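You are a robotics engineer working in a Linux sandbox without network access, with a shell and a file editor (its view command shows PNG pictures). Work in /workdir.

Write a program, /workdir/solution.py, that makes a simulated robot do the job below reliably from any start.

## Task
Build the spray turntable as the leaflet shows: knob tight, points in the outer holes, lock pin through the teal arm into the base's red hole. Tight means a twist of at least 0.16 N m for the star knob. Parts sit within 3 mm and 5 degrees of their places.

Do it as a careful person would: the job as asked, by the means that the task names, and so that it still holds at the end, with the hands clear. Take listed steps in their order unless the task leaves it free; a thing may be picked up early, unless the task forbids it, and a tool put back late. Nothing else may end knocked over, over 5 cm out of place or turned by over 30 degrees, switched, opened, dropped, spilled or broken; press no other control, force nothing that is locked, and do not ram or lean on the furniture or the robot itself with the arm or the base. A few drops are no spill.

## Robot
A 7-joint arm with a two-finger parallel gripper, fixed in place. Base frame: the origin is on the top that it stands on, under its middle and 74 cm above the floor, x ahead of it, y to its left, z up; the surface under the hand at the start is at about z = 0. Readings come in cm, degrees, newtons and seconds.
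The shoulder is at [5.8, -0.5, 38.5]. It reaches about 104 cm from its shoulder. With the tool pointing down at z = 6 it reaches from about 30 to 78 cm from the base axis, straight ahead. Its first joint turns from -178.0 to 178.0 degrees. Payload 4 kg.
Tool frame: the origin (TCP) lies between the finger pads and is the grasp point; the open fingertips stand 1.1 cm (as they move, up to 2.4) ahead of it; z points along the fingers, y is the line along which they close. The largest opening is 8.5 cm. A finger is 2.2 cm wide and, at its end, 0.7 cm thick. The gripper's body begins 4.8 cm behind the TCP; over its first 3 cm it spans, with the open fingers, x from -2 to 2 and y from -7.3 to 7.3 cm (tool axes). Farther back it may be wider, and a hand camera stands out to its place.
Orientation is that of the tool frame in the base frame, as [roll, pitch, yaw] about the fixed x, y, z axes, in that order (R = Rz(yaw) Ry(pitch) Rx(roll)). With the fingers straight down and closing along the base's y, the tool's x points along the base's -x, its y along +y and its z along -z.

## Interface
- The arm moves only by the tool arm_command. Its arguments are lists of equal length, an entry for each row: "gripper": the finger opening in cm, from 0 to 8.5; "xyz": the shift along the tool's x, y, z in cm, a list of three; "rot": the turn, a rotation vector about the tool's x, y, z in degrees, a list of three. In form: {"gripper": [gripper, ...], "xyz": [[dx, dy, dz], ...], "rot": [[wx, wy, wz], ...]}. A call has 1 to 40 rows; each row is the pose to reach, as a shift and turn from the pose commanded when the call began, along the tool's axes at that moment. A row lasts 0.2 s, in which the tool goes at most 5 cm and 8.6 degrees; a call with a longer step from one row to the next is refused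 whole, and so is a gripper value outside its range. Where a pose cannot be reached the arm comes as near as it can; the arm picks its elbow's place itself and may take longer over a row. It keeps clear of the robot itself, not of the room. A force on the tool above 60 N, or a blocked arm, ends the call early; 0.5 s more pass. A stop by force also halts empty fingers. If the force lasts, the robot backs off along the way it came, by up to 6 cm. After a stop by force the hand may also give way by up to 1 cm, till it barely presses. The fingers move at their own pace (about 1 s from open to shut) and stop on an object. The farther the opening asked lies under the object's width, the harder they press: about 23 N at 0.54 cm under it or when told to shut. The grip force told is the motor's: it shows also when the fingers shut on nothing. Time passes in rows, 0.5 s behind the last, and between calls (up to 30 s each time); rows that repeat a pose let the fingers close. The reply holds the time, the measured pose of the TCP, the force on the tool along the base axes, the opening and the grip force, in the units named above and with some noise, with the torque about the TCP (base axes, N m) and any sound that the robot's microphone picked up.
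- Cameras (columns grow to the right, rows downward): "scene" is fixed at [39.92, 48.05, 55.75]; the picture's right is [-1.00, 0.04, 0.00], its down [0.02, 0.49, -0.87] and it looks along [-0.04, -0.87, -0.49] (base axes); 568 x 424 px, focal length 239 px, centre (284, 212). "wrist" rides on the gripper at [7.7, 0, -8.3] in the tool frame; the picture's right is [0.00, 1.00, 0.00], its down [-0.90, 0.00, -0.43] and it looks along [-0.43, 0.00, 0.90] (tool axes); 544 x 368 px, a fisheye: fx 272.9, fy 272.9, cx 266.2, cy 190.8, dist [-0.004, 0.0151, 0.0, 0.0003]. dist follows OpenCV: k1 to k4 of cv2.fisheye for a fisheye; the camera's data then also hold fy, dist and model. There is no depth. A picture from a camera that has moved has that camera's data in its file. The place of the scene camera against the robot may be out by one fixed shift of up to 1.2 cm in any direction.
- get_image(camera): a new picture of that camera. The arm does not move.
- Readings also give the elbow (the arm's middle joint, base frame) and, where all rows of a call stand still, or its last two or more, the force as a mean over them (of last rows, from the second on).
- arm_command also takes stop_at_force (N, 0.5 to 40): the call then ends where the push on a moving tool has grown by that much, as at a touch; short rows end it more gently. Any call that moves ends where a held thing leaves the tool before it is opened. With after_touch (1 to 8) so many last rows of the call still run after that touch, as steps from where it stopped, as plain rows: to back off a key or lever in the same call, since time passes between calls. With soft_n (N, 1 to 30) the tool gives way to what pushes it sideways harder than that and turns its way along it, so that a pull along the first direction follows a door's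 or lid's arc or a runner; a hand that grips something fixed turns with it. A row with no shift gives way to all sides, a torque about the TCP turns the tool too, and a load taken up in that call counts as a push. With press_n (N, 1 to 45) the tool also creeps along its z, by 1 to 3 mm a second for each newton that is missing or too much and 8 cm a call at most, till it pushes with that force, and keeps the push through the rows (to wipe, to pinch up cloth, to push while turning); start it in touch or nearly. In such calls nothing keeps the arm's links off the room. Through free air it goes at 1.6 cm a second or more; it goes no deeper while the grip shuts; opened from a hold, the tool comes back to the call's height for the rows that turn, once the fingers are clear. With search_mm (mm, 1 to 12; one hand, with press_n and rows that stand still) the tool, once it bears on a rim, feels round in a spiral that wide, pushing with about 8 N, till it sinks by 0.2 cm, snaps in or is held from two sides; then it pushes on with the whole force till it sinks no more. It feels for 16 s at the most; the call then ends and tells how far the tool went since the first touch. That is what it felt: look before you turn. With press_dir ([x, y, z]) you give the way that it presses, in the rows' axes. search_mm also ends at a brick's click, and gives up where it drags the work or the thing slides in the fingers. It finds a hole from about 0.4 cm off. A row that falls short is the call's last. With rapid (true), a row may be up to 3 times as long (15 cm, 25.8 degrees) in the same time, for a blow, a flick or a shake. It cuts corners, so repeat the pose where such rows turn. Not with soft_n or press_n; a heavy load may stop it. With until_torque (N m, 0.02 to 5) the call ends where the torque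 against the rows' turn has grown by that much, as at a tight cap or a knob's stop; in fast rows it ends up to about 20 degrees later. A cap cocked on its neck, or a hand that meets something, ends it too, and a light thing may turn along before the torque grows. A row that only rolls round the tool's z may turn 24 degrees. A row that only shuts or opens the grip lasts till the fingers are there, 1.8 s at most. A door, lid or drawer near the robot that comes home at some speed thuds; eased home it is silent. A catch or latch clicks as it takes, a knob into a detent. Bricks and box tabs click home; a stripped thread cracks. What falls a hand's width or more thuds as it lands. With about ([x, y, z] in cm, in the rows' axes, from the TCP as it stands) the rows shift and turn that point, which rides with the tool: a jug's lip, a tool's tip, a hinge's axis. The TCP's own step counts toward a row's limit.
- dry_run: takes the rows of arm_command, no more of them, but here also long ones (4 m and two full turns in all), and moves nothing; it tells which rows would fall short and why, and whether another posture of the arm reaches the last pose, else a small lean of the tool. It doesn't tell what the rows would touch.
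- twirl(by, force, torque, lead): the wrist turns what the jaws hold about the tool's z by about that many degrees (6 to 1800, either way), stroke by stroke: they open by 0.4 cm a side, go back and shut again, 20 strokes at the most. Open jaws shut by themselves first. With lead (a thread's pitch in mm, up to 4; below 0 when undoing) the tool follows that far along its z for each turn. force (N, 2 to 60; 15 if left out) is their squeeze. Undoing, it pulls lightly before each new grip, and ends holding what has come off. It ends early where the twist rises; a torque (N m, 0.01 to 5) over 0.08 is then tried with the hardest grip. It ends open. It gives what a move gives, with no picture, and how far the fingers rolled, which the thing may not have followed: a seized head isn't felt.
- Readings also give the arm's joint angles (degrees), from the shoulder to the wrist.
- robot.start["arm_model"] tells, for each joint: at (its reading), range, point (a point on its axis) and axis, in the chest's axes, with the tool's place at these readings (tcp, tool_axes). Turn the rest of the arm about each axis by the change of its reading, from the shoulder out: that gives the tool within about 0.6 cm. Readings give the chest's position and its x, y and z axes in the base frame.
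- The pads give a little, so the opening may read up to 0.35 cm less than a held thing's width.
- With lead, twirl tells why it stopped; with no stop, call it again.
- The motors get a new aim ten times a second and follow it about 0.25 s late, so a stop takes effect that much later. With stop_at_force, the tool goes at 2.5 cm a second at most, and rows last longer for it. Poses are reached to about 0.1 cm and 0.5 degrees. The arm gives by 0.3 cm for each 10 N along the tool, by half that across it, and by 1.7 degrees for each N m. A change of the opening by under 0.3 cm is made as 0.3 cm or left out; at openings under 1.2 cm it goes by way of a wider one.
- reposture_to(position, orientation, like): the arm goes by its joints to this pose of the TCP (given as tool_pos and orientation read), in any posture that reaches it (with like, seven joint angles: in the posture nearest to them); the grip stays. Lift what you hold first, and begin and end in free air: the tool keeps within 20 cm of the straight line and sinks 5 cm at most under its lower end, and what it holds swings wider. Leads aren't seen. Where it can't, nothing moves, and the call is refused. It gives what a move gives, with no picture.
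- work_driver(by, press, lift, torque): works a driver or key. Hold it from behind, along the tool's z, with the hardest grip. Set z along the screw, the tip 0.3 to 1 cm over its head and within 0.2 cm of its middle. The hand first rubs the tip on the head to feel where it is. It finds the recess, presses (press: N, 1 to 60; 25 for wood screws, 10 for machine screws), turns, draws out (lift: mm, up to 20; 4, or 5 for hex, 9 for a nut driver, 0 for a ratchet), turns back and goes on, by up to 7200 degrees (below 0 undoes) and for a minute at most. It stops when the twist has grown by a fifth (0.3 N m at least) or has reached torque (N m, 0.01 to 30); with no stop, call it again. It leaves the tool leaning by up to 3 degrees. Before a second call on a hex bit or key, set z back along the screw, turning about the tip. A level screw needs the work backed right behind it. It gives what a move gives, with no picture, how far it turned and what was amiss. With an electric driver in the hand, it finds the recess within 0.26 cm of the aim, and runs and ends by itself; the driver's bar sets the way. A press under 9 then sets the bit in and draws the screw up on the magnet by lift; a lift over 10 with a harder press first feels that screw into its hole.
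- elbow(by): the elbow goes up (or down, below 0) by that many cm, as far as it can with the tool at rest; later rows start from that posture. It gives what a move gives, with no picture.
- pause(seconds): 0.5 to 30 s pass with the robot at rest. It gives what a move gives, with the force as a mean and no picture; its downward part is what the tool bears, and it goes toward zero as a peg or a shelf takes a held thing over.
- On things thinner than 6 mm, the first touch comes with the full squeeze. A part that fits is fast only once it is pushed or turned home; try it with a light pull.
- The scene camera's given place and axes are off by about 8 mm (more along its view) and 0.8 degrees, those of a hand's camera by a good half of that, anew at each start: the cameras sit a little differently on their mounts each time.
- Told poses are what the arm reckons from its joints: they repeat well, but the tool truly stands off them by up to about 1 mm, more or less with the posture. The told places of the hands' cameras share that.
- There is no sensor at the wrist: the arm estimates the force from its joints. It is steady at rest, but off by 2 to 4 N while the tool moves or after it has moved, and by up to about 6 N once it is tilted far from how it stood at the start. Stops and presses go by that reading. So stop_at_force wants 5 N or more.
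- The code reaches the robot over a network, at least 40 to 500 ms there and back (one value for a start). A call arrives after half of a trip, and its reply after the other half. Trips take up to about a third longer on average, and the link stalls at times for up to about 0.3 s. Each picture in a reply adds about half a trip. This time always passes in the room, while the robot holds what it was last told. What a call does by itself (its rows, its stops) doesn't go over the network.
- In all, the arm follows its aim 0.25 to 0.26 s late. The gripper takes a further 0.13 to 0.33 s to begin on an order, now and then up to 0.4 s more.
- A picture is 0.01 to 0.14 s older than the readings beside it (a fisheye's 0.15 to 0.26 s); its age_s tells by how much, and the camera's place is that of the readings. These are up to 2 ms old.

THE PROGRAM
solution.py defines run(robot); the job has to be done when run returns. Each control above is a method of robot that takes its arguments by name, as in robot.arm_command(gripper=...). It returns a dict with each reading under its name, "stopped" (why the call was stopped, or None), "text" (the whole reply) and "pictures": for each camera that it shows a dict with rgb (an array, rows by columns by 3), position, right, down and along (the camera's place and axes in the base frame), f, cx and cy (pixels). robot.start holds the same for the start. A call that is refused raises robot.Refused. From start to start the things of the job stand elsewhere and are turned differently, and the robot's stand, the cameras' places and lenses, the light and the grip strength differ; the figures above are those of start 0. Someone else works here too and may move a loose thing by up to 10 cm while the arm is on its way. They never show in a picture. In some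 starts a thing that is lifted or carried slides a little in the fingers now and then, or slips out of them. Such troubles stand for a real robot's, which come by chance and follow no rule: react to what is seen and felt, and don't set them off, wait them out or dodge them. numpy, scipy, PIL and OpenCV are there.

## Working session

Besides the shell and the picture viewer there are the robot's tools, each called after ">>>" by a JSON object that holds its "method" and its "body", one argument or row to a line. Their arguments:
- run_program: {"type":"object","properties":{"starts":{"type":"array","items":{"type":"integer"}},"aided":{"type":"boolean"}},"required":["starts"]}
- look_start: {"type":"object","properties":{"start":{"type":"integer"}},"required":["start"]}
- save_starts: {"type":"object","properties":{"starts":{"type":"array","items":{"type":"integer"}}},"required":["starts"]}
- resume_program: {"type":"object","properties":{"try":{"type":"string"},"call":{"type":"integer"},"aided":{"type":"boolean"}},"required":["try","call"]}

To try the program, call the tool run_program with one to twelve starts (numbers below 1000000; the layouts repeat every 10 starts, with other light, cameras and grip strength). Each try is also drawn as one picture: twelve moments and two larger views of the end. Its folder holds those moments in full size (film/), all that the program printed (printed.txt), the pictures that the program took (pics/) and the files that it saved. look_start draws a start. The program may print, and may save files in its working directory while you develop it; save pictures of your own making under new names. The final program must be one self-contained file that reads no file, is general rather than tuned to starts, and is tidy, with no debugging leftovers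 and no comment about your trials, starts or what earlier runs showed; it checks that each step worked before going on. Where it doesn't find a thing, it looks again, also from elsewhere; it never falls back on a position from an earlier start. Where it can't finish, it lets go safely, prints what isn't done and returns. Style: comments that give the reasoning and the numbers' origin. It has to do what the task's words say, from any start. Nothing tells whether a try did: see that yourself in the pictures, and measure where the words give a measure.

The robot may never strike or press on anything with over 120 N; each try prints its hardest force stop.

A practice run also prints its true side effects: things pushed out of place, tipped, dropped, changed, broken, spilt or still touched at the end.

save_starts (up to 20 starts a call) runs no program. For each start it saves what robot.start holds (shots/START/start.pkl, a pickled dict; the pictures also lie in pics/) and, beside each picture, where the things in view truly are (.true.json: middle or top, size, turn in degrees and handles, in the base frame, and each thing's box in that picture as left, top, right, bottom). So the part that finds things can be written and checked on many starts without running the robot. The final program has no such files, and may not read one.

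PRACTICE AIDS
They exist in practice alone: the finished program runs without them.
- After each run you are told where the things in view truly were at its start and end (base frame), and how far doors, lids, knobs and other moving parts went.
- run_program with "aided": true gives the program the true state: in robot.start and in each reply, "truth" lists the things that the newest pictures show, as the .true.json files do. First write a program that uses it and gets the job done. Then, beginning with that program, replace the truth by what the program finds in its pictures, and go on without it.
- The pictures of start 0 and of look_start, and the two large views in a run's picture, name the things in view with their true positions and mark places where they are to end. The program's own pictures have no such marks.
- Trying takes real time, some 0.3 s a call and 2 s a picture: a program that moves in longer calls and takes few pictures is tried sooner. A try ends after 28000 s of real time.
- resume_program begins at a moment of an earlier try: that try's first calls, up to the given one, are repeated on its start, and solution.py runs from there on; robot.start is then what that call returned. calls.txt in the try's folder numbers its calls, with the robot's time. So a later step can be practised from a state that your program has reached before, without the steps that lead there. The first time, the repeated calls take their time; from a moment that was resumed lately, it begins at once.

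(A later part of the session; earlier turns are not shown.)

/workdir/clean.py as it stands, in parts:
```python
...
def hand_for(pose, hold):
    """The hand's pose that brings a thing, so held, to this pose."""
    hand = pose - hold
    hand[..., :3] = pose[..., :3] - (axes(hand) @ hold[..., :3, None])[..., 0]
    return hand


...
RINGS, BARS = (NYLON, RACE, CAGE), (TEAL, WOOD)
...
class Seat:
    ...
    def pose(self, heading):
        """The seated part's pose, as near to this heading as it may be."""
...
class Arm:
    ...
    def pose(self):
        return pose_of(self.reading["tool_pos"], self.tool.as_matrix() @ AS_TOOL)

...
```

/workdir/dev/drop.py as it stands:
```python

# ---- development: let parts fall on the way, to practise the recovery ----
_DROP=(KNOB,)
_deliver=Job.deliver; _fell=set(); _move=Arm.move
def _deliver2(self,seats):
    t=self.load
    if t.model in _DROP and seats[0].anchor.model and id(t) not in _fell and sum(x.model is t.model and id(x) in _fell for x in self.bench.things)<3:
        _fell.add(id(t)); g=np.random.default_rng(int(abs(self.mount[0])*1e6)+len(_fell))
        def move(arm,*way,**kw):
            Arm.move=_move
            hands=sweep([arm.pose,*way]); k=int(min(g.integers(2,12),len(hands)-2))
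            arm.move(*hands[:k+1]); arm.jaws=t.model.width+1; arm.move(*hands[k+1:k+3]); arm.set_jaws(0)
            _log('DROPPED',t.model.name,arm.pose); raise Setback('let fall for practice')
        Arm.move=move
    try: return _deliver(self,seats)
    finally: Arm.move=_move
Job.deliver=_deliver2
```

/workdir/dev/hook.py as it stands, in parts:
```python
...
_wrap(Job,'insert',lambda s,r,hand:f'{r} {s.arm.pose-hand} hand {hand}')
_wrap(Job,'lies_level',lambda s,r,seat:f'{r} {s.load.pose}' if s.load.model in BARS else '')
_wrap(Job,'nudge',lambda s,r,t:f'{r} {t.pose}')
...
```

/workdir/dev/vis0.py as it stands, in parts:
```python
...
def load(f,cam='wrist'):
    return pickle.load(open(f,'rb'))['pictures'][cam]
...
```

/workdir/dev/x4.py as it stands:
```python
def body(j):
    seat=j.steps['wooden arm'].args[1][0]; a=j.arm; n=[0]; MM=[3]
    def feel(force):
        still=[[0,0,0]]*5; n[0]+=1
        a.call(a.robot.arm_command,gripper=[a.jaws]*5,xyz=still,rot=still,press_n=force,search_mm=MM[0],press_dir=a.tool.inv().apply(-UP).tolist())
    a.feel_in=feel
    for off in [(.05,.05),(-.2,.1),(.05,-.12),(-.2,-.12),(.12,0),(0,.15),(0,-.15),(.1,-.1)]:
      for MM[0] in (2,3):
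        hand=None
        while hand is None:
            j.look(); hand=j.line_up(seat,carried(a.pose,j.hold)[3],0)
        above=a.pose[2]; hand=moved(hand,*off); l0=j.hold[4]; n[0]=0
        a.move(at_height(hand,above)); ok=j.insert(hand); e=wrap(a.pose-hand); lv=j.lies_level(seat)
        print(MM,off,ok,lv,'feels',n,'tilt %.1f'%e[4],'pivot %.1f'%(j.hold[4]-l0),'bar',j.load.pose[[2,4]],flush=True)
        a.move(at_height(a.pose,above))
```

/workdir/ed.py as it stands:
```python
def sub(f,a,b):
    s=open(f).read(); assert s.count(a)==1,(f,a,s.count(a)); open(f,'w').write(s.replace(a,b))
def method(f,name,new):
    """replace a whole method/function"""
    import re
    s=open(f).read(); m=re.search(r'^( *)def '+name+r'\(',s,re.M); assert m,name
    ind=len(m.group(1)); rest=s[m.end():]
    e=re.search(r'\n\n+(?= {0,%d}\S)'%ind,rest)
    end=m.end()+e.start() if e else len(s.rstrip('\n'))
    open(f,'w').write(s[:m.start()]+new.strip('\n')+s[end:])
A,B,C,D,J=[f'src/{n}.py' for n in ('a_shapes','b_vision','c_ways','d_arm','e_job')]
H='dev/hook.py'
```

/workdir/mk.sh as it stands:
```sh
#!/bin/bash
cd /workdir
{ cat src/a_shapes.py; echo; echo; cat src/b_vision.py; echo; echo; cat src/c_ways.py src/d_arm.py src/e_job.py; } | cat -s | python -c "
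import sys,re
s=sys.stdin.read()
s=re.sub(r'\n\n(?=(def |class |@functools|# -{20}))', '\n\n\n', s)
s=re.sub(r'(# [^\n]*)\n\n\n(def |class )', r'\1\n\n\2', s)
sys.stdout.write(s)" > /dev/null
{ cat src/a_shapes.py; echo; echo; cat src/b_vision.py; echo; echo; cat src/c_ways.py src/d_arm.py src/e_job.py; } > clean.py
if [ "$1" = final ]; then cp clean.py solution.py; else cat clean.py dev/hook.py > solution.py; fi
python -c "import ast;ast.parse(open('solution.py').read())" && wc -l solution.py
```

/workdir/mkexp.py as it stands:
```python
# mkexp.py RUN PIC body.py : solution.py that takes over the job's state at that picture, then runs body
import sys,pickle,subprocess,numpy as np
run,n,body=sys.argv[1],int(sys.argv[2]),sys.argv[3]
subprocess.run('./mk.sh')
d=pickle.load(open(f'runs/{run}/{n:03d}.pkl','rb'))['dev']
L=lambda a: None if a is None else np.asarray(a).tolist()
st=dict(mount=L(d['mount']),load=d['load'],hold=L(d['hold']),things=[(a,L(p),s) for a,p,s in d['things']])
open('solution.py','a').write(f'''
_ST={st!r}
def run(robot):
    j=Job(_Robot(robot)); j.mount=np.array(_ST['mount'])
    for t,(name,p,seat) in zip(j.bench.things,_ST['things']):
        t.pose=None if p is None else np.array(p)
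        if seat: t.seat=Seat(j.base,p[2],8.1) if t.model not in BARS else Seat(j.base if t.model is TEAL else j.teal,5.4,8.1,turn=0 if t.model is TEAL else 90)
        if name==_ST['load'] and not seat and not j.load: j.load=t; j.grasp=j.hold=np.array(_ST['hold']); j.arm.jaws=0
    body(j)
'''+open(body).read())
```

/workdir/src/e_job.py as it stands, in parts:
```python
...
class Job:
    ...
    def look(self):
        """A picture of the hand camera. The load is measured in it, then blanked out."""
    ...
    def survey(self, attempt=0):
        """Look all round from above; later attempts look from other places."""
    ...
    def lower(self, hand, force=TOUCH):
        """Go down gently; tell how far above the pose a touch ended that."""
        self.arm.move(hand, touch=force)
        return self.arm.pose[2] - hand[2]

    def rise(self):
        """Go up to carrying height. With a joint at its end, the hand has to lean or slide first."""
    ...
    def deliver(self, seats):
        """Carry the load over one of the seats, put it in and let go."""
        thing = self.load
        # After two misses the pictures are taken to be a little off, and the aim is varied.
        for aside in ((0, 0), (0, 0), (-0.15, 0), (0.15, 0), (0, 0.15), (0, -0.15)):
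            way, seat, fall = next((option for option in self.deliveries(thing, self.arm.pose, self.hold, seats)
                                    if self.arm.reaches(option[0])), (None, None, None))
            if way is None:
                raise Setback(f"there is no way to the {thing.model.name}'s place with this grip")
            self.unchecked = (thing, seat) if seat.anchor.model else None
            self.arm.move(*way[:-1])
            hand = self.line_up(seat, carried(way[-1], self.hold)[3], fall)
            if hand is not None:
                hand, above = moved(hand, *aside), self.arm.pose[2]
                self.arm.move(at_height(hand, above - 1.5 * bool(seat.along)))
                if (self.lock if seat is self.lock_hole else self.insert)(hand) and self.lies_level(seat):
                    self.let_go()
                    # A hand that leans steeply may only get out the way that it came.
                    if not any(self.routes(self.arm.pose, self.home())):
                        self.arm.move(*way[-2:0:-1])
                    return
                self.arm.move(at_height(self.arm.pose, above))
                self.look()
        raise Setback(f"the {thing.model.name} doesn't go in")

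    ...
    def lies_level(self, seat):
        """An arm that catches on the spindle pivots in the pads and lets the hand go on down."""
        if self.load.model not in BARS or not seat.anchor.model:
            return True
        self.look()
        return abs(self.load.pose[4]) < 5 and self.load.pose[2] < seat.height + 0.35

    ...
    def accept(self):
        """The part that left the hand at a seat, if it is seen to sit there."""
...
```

>>> {"method": "resume_program", "body": {
  "try": "022_start69",
  "call": 121,
  "aided": true
}}

```text
start 69: the program ran to its end; ended at 516 s after 170 calls; force stops 0; side effects: tt upper is still touched; picture: runs/026_start69/film.png
truly, at the start (base frame, cm): turntable base middle [44.3, -18.0, 4.1], turned 53.0 degrees; bearing race middle [74.4, -22.2, 1.8], turned 171.0 degrees; roller cage middle [73.3, -29.3, 1.9], turned 171.0 degrees; bearing race middle [66.5, -21.0, 1.8], turned 171.0 degrees; lower cross arm middle [56.8, -46.5, 0.9], turned 127.0 degrees; upper cross arm middle [23.0, 1.2, 0.9], turned 140.0 degrees; nylon washer middle [65.4, -28.1, 1.8], turned 171.0 degrees; lock pin middle [32.0, 16.6, 4.4], turned 109.0 degrees; painting point middle [41.3, 8.1, 3.7], turned 109.0 degrees; painting point middle [35.6, 6.2, 3.7], turned 109.0 degrees; painting point middle [39.5, 13.3, 3.7], turned 109.0 degrees; painting point middle [33.8, 11.4, 3.7], turned 109.0 degrees; star knob middle [37.7, 18.5, 3.8], turned 109.0 degrees; bearing board middle [69.9, -25.1, 0.8], turned 171.0 degrees; leaflet middle [21.9, -37.6, 13.3], turned 136.0 degrees
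truly, at the end (base frame, cm): turntable base middle [44.3, -18.0, 4.1], turned 53.0 degrees; lower cross arm middle [44.3, -18.0, 5.4], turned -125.0 degrees; upper cross arm middle [44.3, -17.9, 10.0], turned 144.0 degrees; nylon washer middle [65.4, -28.1, 1.8], turned 171.0 degrees; lock pin middle [32.0, 16.6, 4.4], turned 109.0 degrees; painting point middle [41.3, 8.1, 3.7], turned 109.0 degrees; painting point middle [35.6, 6.2, 3.7], turned 109.0 degrees; painting point middle [39.5, 13.3, 3.7], turned 109.0 degrees; painting point middle [33.8, 11.4, 3.7], turned 109.0 degrees; star knob middle [37.7, 18.5, 3.8], turned 109.0 degrees; bearing board middle [69.9, -25.1, 0.8], turned 171.0 degrees; leaflet middle [21.9, -37.6, 13.3], turned 136.0 degrees; point block middle [36.6, 12.3, 1.2], turned 109.0 degrees
[2] (0.05, 0.05) True True feels [1] tilt -1.7 pivot -1.7 bar [ 5.64 -3.38]
[3] (0.05, 0.05) False False feels [3] tilt -4.3 pivot -6.8 bar [  6.38 -11.11]
[2] (-0.2, 0.1) True True feels [0] tilt 0.4 pivot -0.0 bar [5.39 0.39]
[3] (-0.2, 0.1) True True feels [0] tilt -0.3 pivot -0.0 bar [ 5.39 -0.26]
[2] (0.05, -0.12) True False feels [1] tilt -1.5 pivot -2.8 bar [ 5.78 -4.32]
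[3] (0.05, -0.12) True True feels [1] tilt -2.9 pivot -0.6 bar [ 5.62 -3.53]
[2] (-0.2, -0.12) True True feels [1] tilt -1.5 pivot 1.6 bar [5.34 0.13]
[3] (-0.2, -0.12) True True feels [2] tilt -2.0 pivot -0.3 bar [ 5.57 -2.32]
[2] (0.12, 0) True True feels [1] tilt -0.9 pivot -0.1 bar [ 5.48 -1.03]
[3] (0.12, 0) True True feels [1] tilt -0.0 pivot -0.6 bar [ 5.5  -0.68]
[2] (0, 0.15) True True feels [2] tilt -0.7 pivot -2.7 bar [ 5.61 -3.42]
[3] (0, 0.15) True True feels [1] tilt -0.2 pivot -1.5 bar [ 5.34 -1.7 ]
[2] (0, -0.15) True True feels [1] tilt -2.0 pivot -1.9 bar [ 5.74 -3.83]
[3] (0, -0.15) True True feels [1] tilt -0.2 pivot -0.6 bar [ 5.45 -0.84]
[2] (0.1, -0.1) True True feels [1] tilt -1.9 pivot -1.3 bar [ 5.63 -3.14]
[3] (0.1, -0.1) False False feels [3] tilt -0.8 pivot -3.4 bar [ 6.38 -4.25]
```

```bash
cd /workdir; cat > e11.py <<'E'
from ed import *
method(J,'lies_level','''
    def straighten(self, seat):
        """An arm that catches pivots in the pads and lets the hand go on down, which only a picture
        shows. If it is a little askew, level it and push it home; tell whether it then lies right."""
        if self.load.model not in BARS or not seat.anchor.model:
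            return True
        self.look()
        x, y, z, heading, lean = self.load.pose
        if 1.5 < abs(lean) < 6:
            self.lower(hand_for(np.array([x, y, seat.height, heading, 0]), self.hold), 10)
            self.look()
        return abs(self.load.pose[4]) < 3 and self.load.pose[2] < seat.height + 0.3
''')
sub(J,'self.lies_level(seat)','self.straighten(seat)')
sub(H,"'lies_level'","'straighten'")
E
python e11.py; sed -i 's/lies_level/straighten/; s/for MM\[0\] in (2,3)/for MM[0] in (3,3)/' dev/x4.py; python mkexp.py 022_start69 29 dev/x4.py
```

```text
1821 solution.py
```

>>> {"method": "resume_program", "body": {
  "try": "022_start69",
  "call": 121,
  "aided": true
}}

```text
start 69: the program ran to its end; ended at 556 s after 190 calls; force stops 0; side effects: tt upper is still touched; picture: runs/027_start69/film.png
truly, at the start (base frame, cm): turntable base middle [44.3, -18.0, 4.1], turned 53.0 degrees; bearing race middle [74.4, -22.2, 1.8], turned 171.0 degrees; roller cage middle [73.3, -29.3, 1.9], turned 171.0 degrees; bearing race middle [66.5, -21.0, 1.8], turned 171.0 degrees; lower cross arm middle [56.8, -46.5, 0.9], turned 127.0 degrees; upper cross arm middle [23.0, 1.2, 0.9], turned 140.0 degrees; nylon washer middle [65.4, -28.1, 1.8], turned 171.0 degrees; lock pin middle [32.0, 16.6, 4.4], turned 109.0 degrees; painting point middle [41.3, 8.1, 3.7], turned 109.0 degrees; painting point middle [35.6, 6.2, 3.7], turned 109.0 degrees; painting point middle [39.5, 13.3, 3.7], turned 109.0 degrees; painting point middle [33.8, 11.4, 3.7], turned 109.0 degrees; star knob middle [37.7, 18.5, 3.8], turned 109.0 degrees; bearing board middle [69.9, -25.1, 0.8], turned 171.0 degrees; leaflet middle [21.9, -37.6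, 13.3], turned 136.0 degrees
truly, at the end (base frame, cm): turntable base middle [44.3, -18.0, 4.1], turned 53.0 degrees; lower cross arm middle [44.3, -17.9, 5.4], turned -137.0 degrees; upper cross arm middle [44.3, -17.9, 9.9], turned 134.0 degrees; nylon washer middle [65.4, -28.1, 1.8], turned 171.0 degrees; lock pin middle [32.0, 16.6, 4.4], turned 109.0 degrees; painting point middle [41.3, 8.1, 3.7], turned 109.0 degrees; painting point middle [35.6, 6.2, 3.7], turned 109.0 degrees; painting point middle [39.5, 13.3, 3.7], turned 109.0 degrees; painting point middle [33.8, 11.4, 3.7], turned 109.0 degrees; star knob middle [37.7, 18.5, 3.8], turned 109.0 degrees; bearing board middle [69.9, -25.1, 0.8], turned 171.0 degrees; leaflet middle [21.9, -37.6, 13.3], turned 136.0 degrees; point block middle [36.6, 12.3, 1.2], turned 109.0 degrees
[3] (0.05, 0.05) True True feels [1] tilt -3.3 pivot 1.8 bar [ 5.37 -1.48]
[3] (0.05, 0.05) True True feels [1] tilt -0.9 pivot -0.0 bar [ 5.33 -0.97]
[3] (-0.2, 0.1) True True feels [1] tilt -0.7 pivot -0.4 bar [ 5.42 -1.1 ]
[3] (-0.2, 0.1) True True feels [1] tilt -1.5 pivot -0.1 bar [5.4  0.18]
[3] (0.05, -0.12) True True feels [1] tilt -1.4 pivot -1.1 bar [ 5.44 -0.3 ]
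[3] (0.05, -0.12) False False feels [3] tilt -5.1 pivot -5.4 bar [  6.58 -10.6 ]
[3] (-0.2, -0.12) True True feels [2] tilt -1.5 pivot -0.1 bar [ 5.47 -0.2 ]
[3] (-0.2, -0.12) True True feels [1] tilt -1.0 pivot -0.1 bar [ 5.49 -1.06]
[3] (0.12, 0) True True feels [2] tilt -1.4 pivot -2.2 bar [ 5.4  -0.27]
[3] (0.12, 0) True True feels [2] tilt -1.9 pivot -1.0 bar [ 5.39 -0.12]
[3] (0, 0.15) True True feels [1] tilt -0.7 pivot -3.3 bar [ 5.45 -0.25]
[3] (0, 0.15) True True feels [0] tilt 0.2 pivot -0.0 bar [5.37 0.17]
[3] (0, -0.15) True True feels [1] tilt -0.6 pivot -0.1 bar [ 5.39 -0.63]
[3] (0, -0.15) True True feels [1] tilt -0.6 pivot -1.0 bar [ 5.39 -0.23]
[3] (0.1, -0.1) True True feels [1] tilt -1.8 pivot -0.9 bar [ 5.44 -0.09]
[3] (0.1, -0.1) False False feels [3] tilt -1.6 pivot -2.4 bar [ 6.18 -1.26]
```

```bash
cd /workdir; cat > dev/x5.py <<'E'
def body(j):
    j.load=None; j.wood.pose=np.array([35.05,30.05,5.4,56.6,0]); j.arm.jaws=5.0
    j.unchecked=(j.wood,j.steps['wooden arm'].args[1][0])
    print(j.arm.pose,j.arm.reading['joint angles']); j.rise(); print(j.arm.pose,j.arm.reading['joint angles'])
    j.survey(); print(j.arm.pose,j.arm.reading['joint angles']); print(j.accept().pose)
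E
python mkexp.py 021_start61 33 dev/x5.py
```

```text
1821 solution.py
```

>>> {"method": "resume_program", "body": {
  "try": "021_start61",
  "call": 217,
  "aided": true
}}

```text
start 61: the program ran to its end; ended at 308 s after 21 calls; force stops 0; side effects: none; picture: runs/028_start61/film.png
truly, at the start (base frame, cm): turntable base middle [35.0, 30.0, 4.1], turned 147.0 degrees; bearing race middle [66.2, 47.7, 1.8], turned -169.0 degrees; roller cage middle [67.6, 40.6, 1.9], turned -169.0 degrees; bearing race middle [58.4, 46.2, 1.8], turned -169.0 degrees; lower cross arm middle [67.6, 27.1, 0.9], turned 171.0 degrees; upper cross arm middle [5.0, 26.5, 0.9], turned -180.0 degrees; nylon washer middle [59.7, 39.1, 1.8], turned -169.0 degrees; lock pin middle [-1.8, 34.8, 4.4], turned 173.0 degrees; painting point middle [17.6, 42.9, 2.8], turned 73.0 degrees; painting point middle [9.2, 33.6, 3.7], turned 173.0 degrees; painting point middle [4.4, 40.1, 3.7], turned 173.0 degrees; painting point middle [3.7, 34.2, 3.7], turned 173.0 degrees; star knob middle [-1.1, 40.8, 3.8], turned 173.0 degrees; leaflet middle [41.4, 2.3, 13.3], turned 172.0 degrees; bearing board middle [63.0, 43.4, 0.8], turned -169.0 degrees
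truly, at the end (base frame, cm): turntable base middle [35.0, 30.0, 4.1], turned 147.0 degrees; lower cross arm middle [35.0, 30.0, 5.4], turned 146.0 degrees; upper cross arm middle [35.0, 30.0, 5.4], turned 56.0 degrees; nylon washer middle [59.7, 39.1, 1.8], turned -170.0 degrees; lock pin middle [-1.8, 34.8, 4.4], turned 173.0 degrees; painting point middle [17.6, 42.9, 2.8], turned 73.0 degrees; painting point middle [9.2, 33.6, 3.7], turned 173.0 degrees; painting point middle [4.4, 40.1, 3.7], turned 173.0 degrees; painting point middle [3.7, 34.2, 3.7], turned 173.0 degrees; star knob middle [-1.1, 40.8, 3.8], turned 173.0 degrees; leaflet middle [41.4, 2.3, 13.3], turned 172.0 degrees
[31.18 24.02  7.26 57.16 21.6 ] [47.9, 48.7, 14.4, 146.1, -152.3, 38.6, 171.5]
[31.25 24.04 11.74 57.08 11.4 ] [39.7, 34.6, -1.4, 136.2, -129.3, 3.0, 145.5]
[ 35.05  30.07  35.02 -13.88  10.  ] [58.3, 15.0, 7.4, 100.7, 8.2, 60.4, -69.0]
[ 35.    30.08   5.4  415.53   0.  ]
```

```bash
cd /workdir; ./mk.sh; sed -i 's/^_DROP=.*/_DROP=(NYLON,POINT,PIN,RACE,CAGE)/; s/for x in self.bench.things)<3/for x in self.bench.things)<(2 if t.model is POINT else 1)/' dev/drop.py; cat dev/drop.py >> solution.py
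```

```text
1821 solution.py
```

>>> {"method": "run_program", "body": {
  "starts": [110,115,113,106,132,134],
  "aided": true
}}

```text
start 110: the program ran to its end; ended at 1806 s after 784 calls; force stops 0; side effects: none; picture: runs/029_start110/film.png
truly, at the start (base frame, cm): turntable base middle [51.9, -11.7, 4.1], turned -46.0 degrees; bearing race middle [80.2, -18.6, 1.8], turned 170.0 degrees; roller cage middle [78.9, -25.7, 1.9], turned 170.0 degrees; bearing race middle [72.3, -17.1, 1.8], turned 170.0 degrees; lower cross arm middle [63.8, -45.0, 0.9], turned 131.0 degrees; upper cross arm middle [22.6, 0.9, 0.9], turned 132.0 degrees; nylon washer middle [71.0, -24.2, 1.8], turned 170.0 degrees; lock pin middle [35.2, 8.0, 4.4], turned 150.0 degrees; painting point middle [47.8, 7.6, 3.7], turned 150.0 degrees; painting point middle [44.8, 2.4, 3.7], turned 150.0 degrees; painting point middle [43.0, 10.4, 3.7], turned 150.0 degrees; painting point middle [40.0, 5.2, 3.7], turned 150.0 degrees; star knob middle [38.2, 13.1, 3.8], turned 150.0 degrees; point block middle [41.5, 7.8, 1.2], turned 150.0 degrees
truly, at the end (base frame, cm): turntable base middle [51.9, -11.7, 4.1], turned -46.0 degrees; lower cross arm middle [51.9, -11.7, 5.4], turned 134.0 degrees; upper cross arm middle [51.9, -11.7, 5.4], turned -136.0 degrees; nylon washer middle [52.0, -11.7, 6.5], turned -137.0 degrees; lock pin middle [55.8, -15.7, 4.5], turned 104.0 degrees; painting point middle [58.6, -1.8, 1.1], turned 175.0 degrees; painting point middle [41.4, -1.0, 7.5], turned 133.0 degrees; painting point middle [41.2, -22.1, 7.5], turned 104.0 degrees; painting point middle [62.7, -1.1, 7.5], turned 91.0 degrees; star knob middle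 [51.9, -11.7, 8.2], turned 137.0 degrees; leaflet middle [26.7, -35.9, 13.3], turned 123.0 degrees; bearing board middle [75.0, -21.0, 0.8], turned 174.0 degrees
lower bearing race: let fall for practice
  the bearing race has left the fingers
roller cage: let fall for practice
  the roller cage has left the fingers
nylon washer: let fall for practice
  the nylon washer has left the fingers
lock pin: let fall for practice
  the lock pin has left the fingers
painting point 1: let fall for practice
  the painting point has left the fingers
painting point 1: the painting point is not seen in its place
painting point 2: let fall for practice
  the painting point has left the fingers
painting point 2: the painting point is not seen in its place
painting point 2: there is no way to take the painting point to its place from where it lies
painting point 4: there is no way to take the painting point to its place from where it lies
painting point 4: there is no way to take the painting point to its place from where it lies
painting point 4: there is no way to take the painting point to its place from where it lies
painting point 4: a close look shows no painting point where it was
painting point 4: a close look shows no painting point where it was
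painting point 4: there is no way to take the painting point to its place from where it lies
painting point 4: there is no way to take the painting point to its place from where it lies
painting point 4: a close look shows no painting point where it was
painting point 4: there is no way to take the painting point to its place from where it lies
Stopped: painting point 4 failed 9 times.
Not done: painting point 4.
real 3150

start 115: the program ran to its end; ended at 1311 s after 836 calls; force stops 0; side effects: none; picture: runs/029_start115/film.png
truly, at the start (base frame, cm): turntable base middle [45.0, -4.8, 4.1], turned -75.0 degrees; bearing race middle [84.2, -14.8, 1.8], turned 138.0 degrees; roller cage middle [79.4, -20.1, 1.9], turned 138.0 degrees; bearing race middle [78.3, -9.4, 1.8], turned 138.0 degrees; lower cross arm middle [71.1, -28.0, 0.9], turned -47.0 degrees; upper cross arm middle [23.3, 17.5, 0.9], turned 122.0 degrees; nylon washer middle [73.5, -14.8, 1.8], turned 138.0 degrees; lock pin middle [36.8, 26.9, 4.4], turned 170.0 degrees; painting point middle [48.7, 31.0, 3.7], turned 170.0 degrees; painting point middle [47.7, 25.1, 3.7], turned 170.0 degrees; painting point middle [24.6, 38.9, 2.8], turned 155.0 degrees; painting point middle [42.3, 26.0, 3.7], turned 170.0 degrees; star knob middle [37.9, 32.8, 3.8], turned 170.0 degrees; point block middle [42.8, 28.9, 1.2], turned 170.0 degrees
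truly, at the end (base frame, cm): turntable base middle [45.0, -4.8, 4.1], turned -75.0 degrees; lower cross arm middle [45.0, -4.8, 5.4], turned -75.0 degrees; upper cross arm middle [45.1, -4.8, 5.4], turned -165.0 degrees; nylon washer middle [45.1, -4.8, 6.5], turned 163.0 degrees; lock pin middle [47.9, 6.5, 0.7], turned -177.0 degrees; painting point middle [48.7, 31.0, 3.7], turned 170.0 degrees; painting point middle [47.7, 25.1, 3.7], turned 170.0 degrees; painting point middle [24.6, 38.9, 2.8], turned 155.0 degrees; painting point middle [42.2, 26.0, 3.7], turned 170.0 degrees; star knob middle [45.0, -4.8, 8.2], turned 91.0 degrees; leaflet middle [28.4, -24.1, 13.3], turned 137.0 degrees
lower bearing race: let fall for practice
  the bearing race has left the fingers
roller cage: let fall for practice
  the roller cage has left the fingers
nylon washer: let fall for practice
  the nylon washer has left the fingers
lock pin: let fall for practice
  the lock pin has left the fingers
lock pin: there is no way to take the lock pin to its place from where it lies
lock pin: there is no way to take the lock pin to its place from where it lies
lock pin: there is no way to take the lock pin to its place from where it lies
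lock pin: there is no way to take the lock pin to its place from where it lies
lock pin: there is no way to take the lock pin to its place from where it lies
lock pin: there is no way to take the lock pin to its place from where it lies
lock pin: there is no way to take the lock pin to its place from where it lies
lock pin: there is no way to take the lock pin to its place from where it lies
Stopped: lock pin failed 9 times.
Not done: lock pin, painting point 1, painting point 2, painting point 3, painting point 4.
real 2087

start 113: the program ran to its end; ended at 1118 s after 548 calls; force stops 0; side effects: none; picture: runs/029_start113/film.png
truly, at the start (base frame, cm): turntable base middle [45.5, -12.0, 4.1], turned -147.0 degrees; bearing race middle [80.0, -33.8, 1.8], turned 142.0 degrees; roller cage middle [75.5, -39.4, 1.9], turned 142.0 degrees; bearing race middle [73.7, -28.8, 1.8], turned 142.0 degrees; lower cross arm middle [59.6, -39.7, 0.9], turned 139.0 degrees; upper cross arm middle [22.0, 5.1, 0.9], turned 117.0 degrees; nylon washer middle [69.2, -34.5, 1.8], turned 142.0 degrees; lock pin middle [34.1, 26.2, 4.4], turned 112.0 degrees; painting point middle [43.8, 18.2, 3.7], turned 112.0 degrees; painting point middle [38.2, 16.0, 3.7], turned 112.0 degrees; painting point middle [41.7, 23.3, 3.7], turned 112.0 degrees; painting point middle [36.2, 21.1, 3.7], turned 112.0 degrees; star knob middle [39.7, 28.4, 3.8], turned 112.0 degrees; point block middle [39.0, 22.2, 1.2], turned 112.0 degrees
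truly, at the end (base frame, cm): turntable base middle [45.5, -12.0, 4.1], turned -147.0 degrees; lower cross arm middle [45.5, -12.1, 5.4], turned -147.0 degrees; upper cross arm middle [45.5, -12.1, 5.4], turned 123.0 degrees; nylon washer middle [45.5, -12.1, 6.5], turned 150.0 degrees; lock pin middle [34.2, 25.1, 3.1], turned 55.0 degrees; painting point middle [43.8, 18.2, 3.7], turned 112.0 degrees; painting point middle [38.2, 15.9, 3.7], turned 112.0 degrees; painting point middle [41.7, 23.3, 3.7], turned 112.0 degrees; painting point middle [36.2, 21.0, 3.7], turned 100.0 degrees; star knob middle [45.5, -12.0, 8.2], turned 17.0 degrees; leaflet middle [28.2, -32.3, 13.3], turned 140.0 degrees
lower bearing race: let fall for practice
  the bearing race has left the fingers
roller cage: let fall for practice
  the roller cage has left the fingers
nylon washer: let fall for practice
  the nylon washer has left the fingers
lock pin: let fall for practice
  the lock pin has left the fingers
lock pin: the jaws shut to 0.0 cm, which is not the lock pin's width
lock pin: a close look shows no lock pin where it was
lock pin: a close look shows no lock pin where it was
lock pin: a close look shows no lock pin where it was
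lock pin: a close look shows no lock pin where it was
lock pin: the jaws shut to 0.0 cm, which is not the lock pin's width
lock pin: the lock pin lies 3 cm from where it was
lock pin: the lock pin lies 3 cm from where it was
Stopped: lock pin failed 9 times.
Not done: lock pin, painting point 1, painting point 2, painting point 3, painting point 4.
real 1434

start 106: the program ran to its end; ended at 890 s after 596 calls; force stops 0; side effects: none; picture: runs/029_start106/film.png
truly, at the start (base frame, cm): turntable base middle [50.8, -7.0, 4.1], turned 28.0 degrees; bearing race middle [81.5, -14.2, 1.8], turned 131.0 degrees; roller cage middle [76.0, -18.9, 1.9], turned 131.0 degrees; bearing race middle [76.3, -8.1, 1.8], turned 131.0 degrees; lower cross arm middle [67.2, -34.3, 0.9], turned 145.0 degrees; upper cross arm middle [27.6, 15.3, 0.9], turned 136.0 degrees; nylon washer middle [70.8, -12.8, 1.8], turned 131.0 degrees; lock pin middle [39.2, 23.3, 4.4], turned 110.0 degrees; painting point middle [48.6, 14.9, 3.7], turned 110.0 degrees; painting point middle [42.9, 12.9, 3.7], turned 110.0 degrees; painting point middle [46.7, 20.1, 3.7], turned 110.0 degrees; painting point middle [41.0, 18.1, 3.7], turned 110.0 degrees; star knob middle [44.8, 25.3, 3.8], turned 110.0 degrees; point block middle [43.9, 19.1, 1.2], turned 110.0 degrees
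truly, at the end (base frame, cm): turntable base middle [50.8, -7.0, 4.1], turned 28.0 degrees; bearing race middle [60.6, -7.6, 1.1], turned 88.0 degrees; lower cross arm middle [50.8, -7.0, 5.0], turned -151.0 degrees; upper cross arm middle [27.6, 15.3, 0.9], turned 136.0 degrees; nylon washer middle [70.8, -12.8, 1.8], turned 130.0 degrees; lock pin middle [39.2, 23.3, 4.4], turned 110.0 degrees; painting point middle [48.6, 14.9, 3.7], turned 110.0 degrees; painting point middle [42.9, 12.9, 3.7], turned 110.0 degrees; painting point middle [46.7, 20.1, 3.7], turned 110.0 degrees; painting point middle [41.0, 18.1, 3.7], turned 110.0 degrees; star knob middle [44.8, 25.3, 3.8], turned 110.0 degrees; leaflet middle [30.3, -32.0, 13.3], turned 130.0 degrees; point block middle [43.9, 19.1, 1.2], turned 110.0 degrees; bearing board middle [76.2, -13.5, 0.8], turned 131.0 degrees
lower bearing race: let fall for practice
  the bearing race has left the fingers
roller cage: let fall for practice
  the roller cage has left the fingers
teal arm: the teal arm is not seen in its place
teal arm: the teal arm is not seen in its place
teal arm: the teal arm is not seen in its place
teal arm: the teal arm is not seen in its place
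teal arm: the teal arm is not seen in its place
teal arm: the teal arm is not seen in its place
teal arm: the teal arm is not seen in its place
teal arm: the teal arm is not seen in its place
teal arm: the teal arm is not seen in its place
Stopped: teal arm failed 9 times.
Not done: teal arm, wooden arm, nylon washer, star knob, tightening the knob, lock pin, painting point 1, painting point 2, painting point 3, painting point 4.
real 1131

start 132: the program ran to its end; ended at 1513 s after 1285 calls; force stops 0; side effects: none; picture: runs/029_start132/film.png
truly, at the start (base frame, cm): turntable base middle [28.6, 41.0, 4.1], turned 13.0 degrees; bearing race middle [47.7, 6.6, 1.8], turned 56.0 degrees; roller cage middle [41.7, 10.6, 1.9], turned 56.0 degrees; bearing race middle [52.2, 13.3, 1.8], turned 56.0 degrees; lower cross arm middle [29.7, 9.6, 0.9], turned 88.0 degrees; upper cross arm middle [24.4, 75.2, 0.9], turned 92.0 degrees; nylon washer middle [46.2, 17.3, 1.8], turned 56.0 degrees; lock pin middle [34.5, 67.4, 4.4], turned 105.0 degrees; painting point middle [43.2, 58.4, 3.7], turned 105.0 degrees; painting point middle [37.4, 56.8, 3.7], turned 105.0 degrees; painting point middle [41.7, 63.7, 3.7], turned 105.0 degrees; painting point middle [35.9, 62.1, 3.7], turned 105.0 degrees; star knob middle [40.3, 69.0, 3.8], turned 105.0 degrees; leaflet middle [5.0, 44.3, 13.3], turned 94.0 degrees; point block middle [38.8, 62.9, 1.2], turned 105.0 degrees
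truly, at the end (base frame, cm): turntable base middle [28.6, 41.0, 4.1], turned 13.0 degrees; lower cross arm middle [28.6, 41.0, 5.4], turned -165.0 degrees; upper cross arm middle [28.6, 41.0, 5.4], turned 105.0 degrees; nylon washer middle [28.6, 41.0, 6.5], turned 144.0 degrees; lock pin middle [32.7, 49.3, 1.8], turned -41.0 degrees; painting point middle [43.2, 58.4, 3.7], turned 105.0 degrees; painting point middle [37.4, 56.8, 3.7], turned 105.0 degrees; painting point middle [41.7, 63.7, 3.7], turned 105.0 degrees; painting point middle [35.9, 62.1, 3.7], turned 105.0 degrees; star knob middle [28.6, 41.0, 8.2], turned 91.0 degrees; leaflet middle [2.0, 44.0, 13.3], turned 94.0 degrees; point block middle [38.8, 62.9, 1.2], turned 105.0 degrees
lower bearing race: let fall for practice
  the bearing race has left the fingers
lower bearing race: there is no way to take the bearing race to its place from where it lies
lower bearing race: the bearing race lies 2 cm from where it was
lower bearing race: a close look shows no bearing race where it was
roller cage: let fall for practice
  the roller cage has left the fingers
nylon washer: let fall for practice
  the nylon washer has left the fingers
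lock pin: let fall for practice
  the lock pin has left the fingers
lock pin: there is no way to take the lock pin to its place from where it lies
lock pin: no loose lock pin is to be seen
lock pin: there is no way to take the lock pin to its place from where it lies
lock pin: there is no way to take the lock pin to its place from where it lies
lock pin: no loose lock pin is to be seen
lock pin: there is no way to take the lock pin to its place from where it lies
lock pin: there is no way to take the lock pin to its place from where it lies
lock pin: no loose lock pin is to be seen
Stopped: lock pin failed 9 times.
Not done: lock pin, painting point 1, painting point 2, painting point 3, painting point 4.
real 2344

start 134: the program ran to its end; ended at 1818 s after 1422 calls; force stops 0; side effects: none; picture: runs/029_start134/film.png
truly, at the start (base frame, cm): turntable base middle [44.1, 15.0, 4.1], turned -131.0 degrees; bearing race middle [40.2, -13.9, 1.8], turned 48.0 degrees; roller cage middle [34.8, -9.2, 1.9], turned 48.0 degrees; bearing race middle [45.5, -8.0, 1.8], turned 48.0 degrees; lower cross arm middle [15.6, -7.5, 0.9], turned -127.0 degrees; upper cross arm middle [58.2, 45.0, 0.9], turned 33.0 degrees; nylon washer middle [40.1, -3.2, 1.8], turned 48.0 degrees; lock pin middle [66.2, 37.5, 4.4], turned 66.0 degrees; painting point middle [67.3, 25.0, 3.7], turned 66.0 degrees; painting point middle [61.8, 27.4, 3.7], turned 66.0 degrees; painting point middle [69.5, 30.1, 3.7], turned 66.0 degrees; painting point middle [64.0, 32.5, 3.7], turned 66.0 degrees; star knob middle [71.7, 35.1, 3.8], turned 66.0 degrees; bearing board middle [40.2, -8.6, 0.8], turned 48.0 degrees
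truly, at the end (base frame, cm): turntable base middle [44.1, 15.0, 4.1], turned -131.0 degrees; lower cross arm middle [44.1, 15.0, 5.4], turned -131.0 degrees; upper cross arm middle [44.2, 15.0, 5.4], turned -41.0 degrees; nylon washer middle [44.1, 15.0, 6.5], turned 136.0 degrees; lock pin middle [40.5, 10.8, 4.5], turned 51.0 degrees; painting point middle [54.0, 26.3, 7.5], turned 82.0 degrees; painting point middle [55.4, 5.0, 7.5], turned -33.0 degrees; painting point middle [32.9, 24.9, 7.5], turned 82.0 degrees; painting point middle [34.3, 3.6, 7.5], turned -19.0 degrees; star knob middle [44.1, 15.0, 8.2], turned 46.0 degrees; bearing board middle [40.5, -8.7, 0.8], turned 46.0 degrees; point block middle [66.5, 31.3, 1.2], turned 66.0 degrees
lower bearing race: let fall for practice
  the bearing race has left the fingers
roller cage: let fall for practice
  the roller cage has left the fingers
nylon washer: let fall for practice
  the nylon washer has left the fingers
nylon washer: the fingers met something beside the nylon washer
nylon washer: there is no way to take the nylon washer to its place from where it lies
nylon washer: a close look shows no nylon washer where it was
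lock pin: let fall for practice
  the lock pin has left the fingers
painting point 1: let fall for practice
  the painting point has left the fingers
painting point 1: the painting point is not seen in its place
painting point 2: let fall for practice
  the painting point has left the fingers
painting point 2: a close look shows no painting point where it was
painting point 3: a close look shows no painting point where it was
painting point 4: there is no way to the painting point's place with this grip
painting point 4: the robot refused a move (it found no way there; nothing moved)
The turntable is built.
real 3018
```

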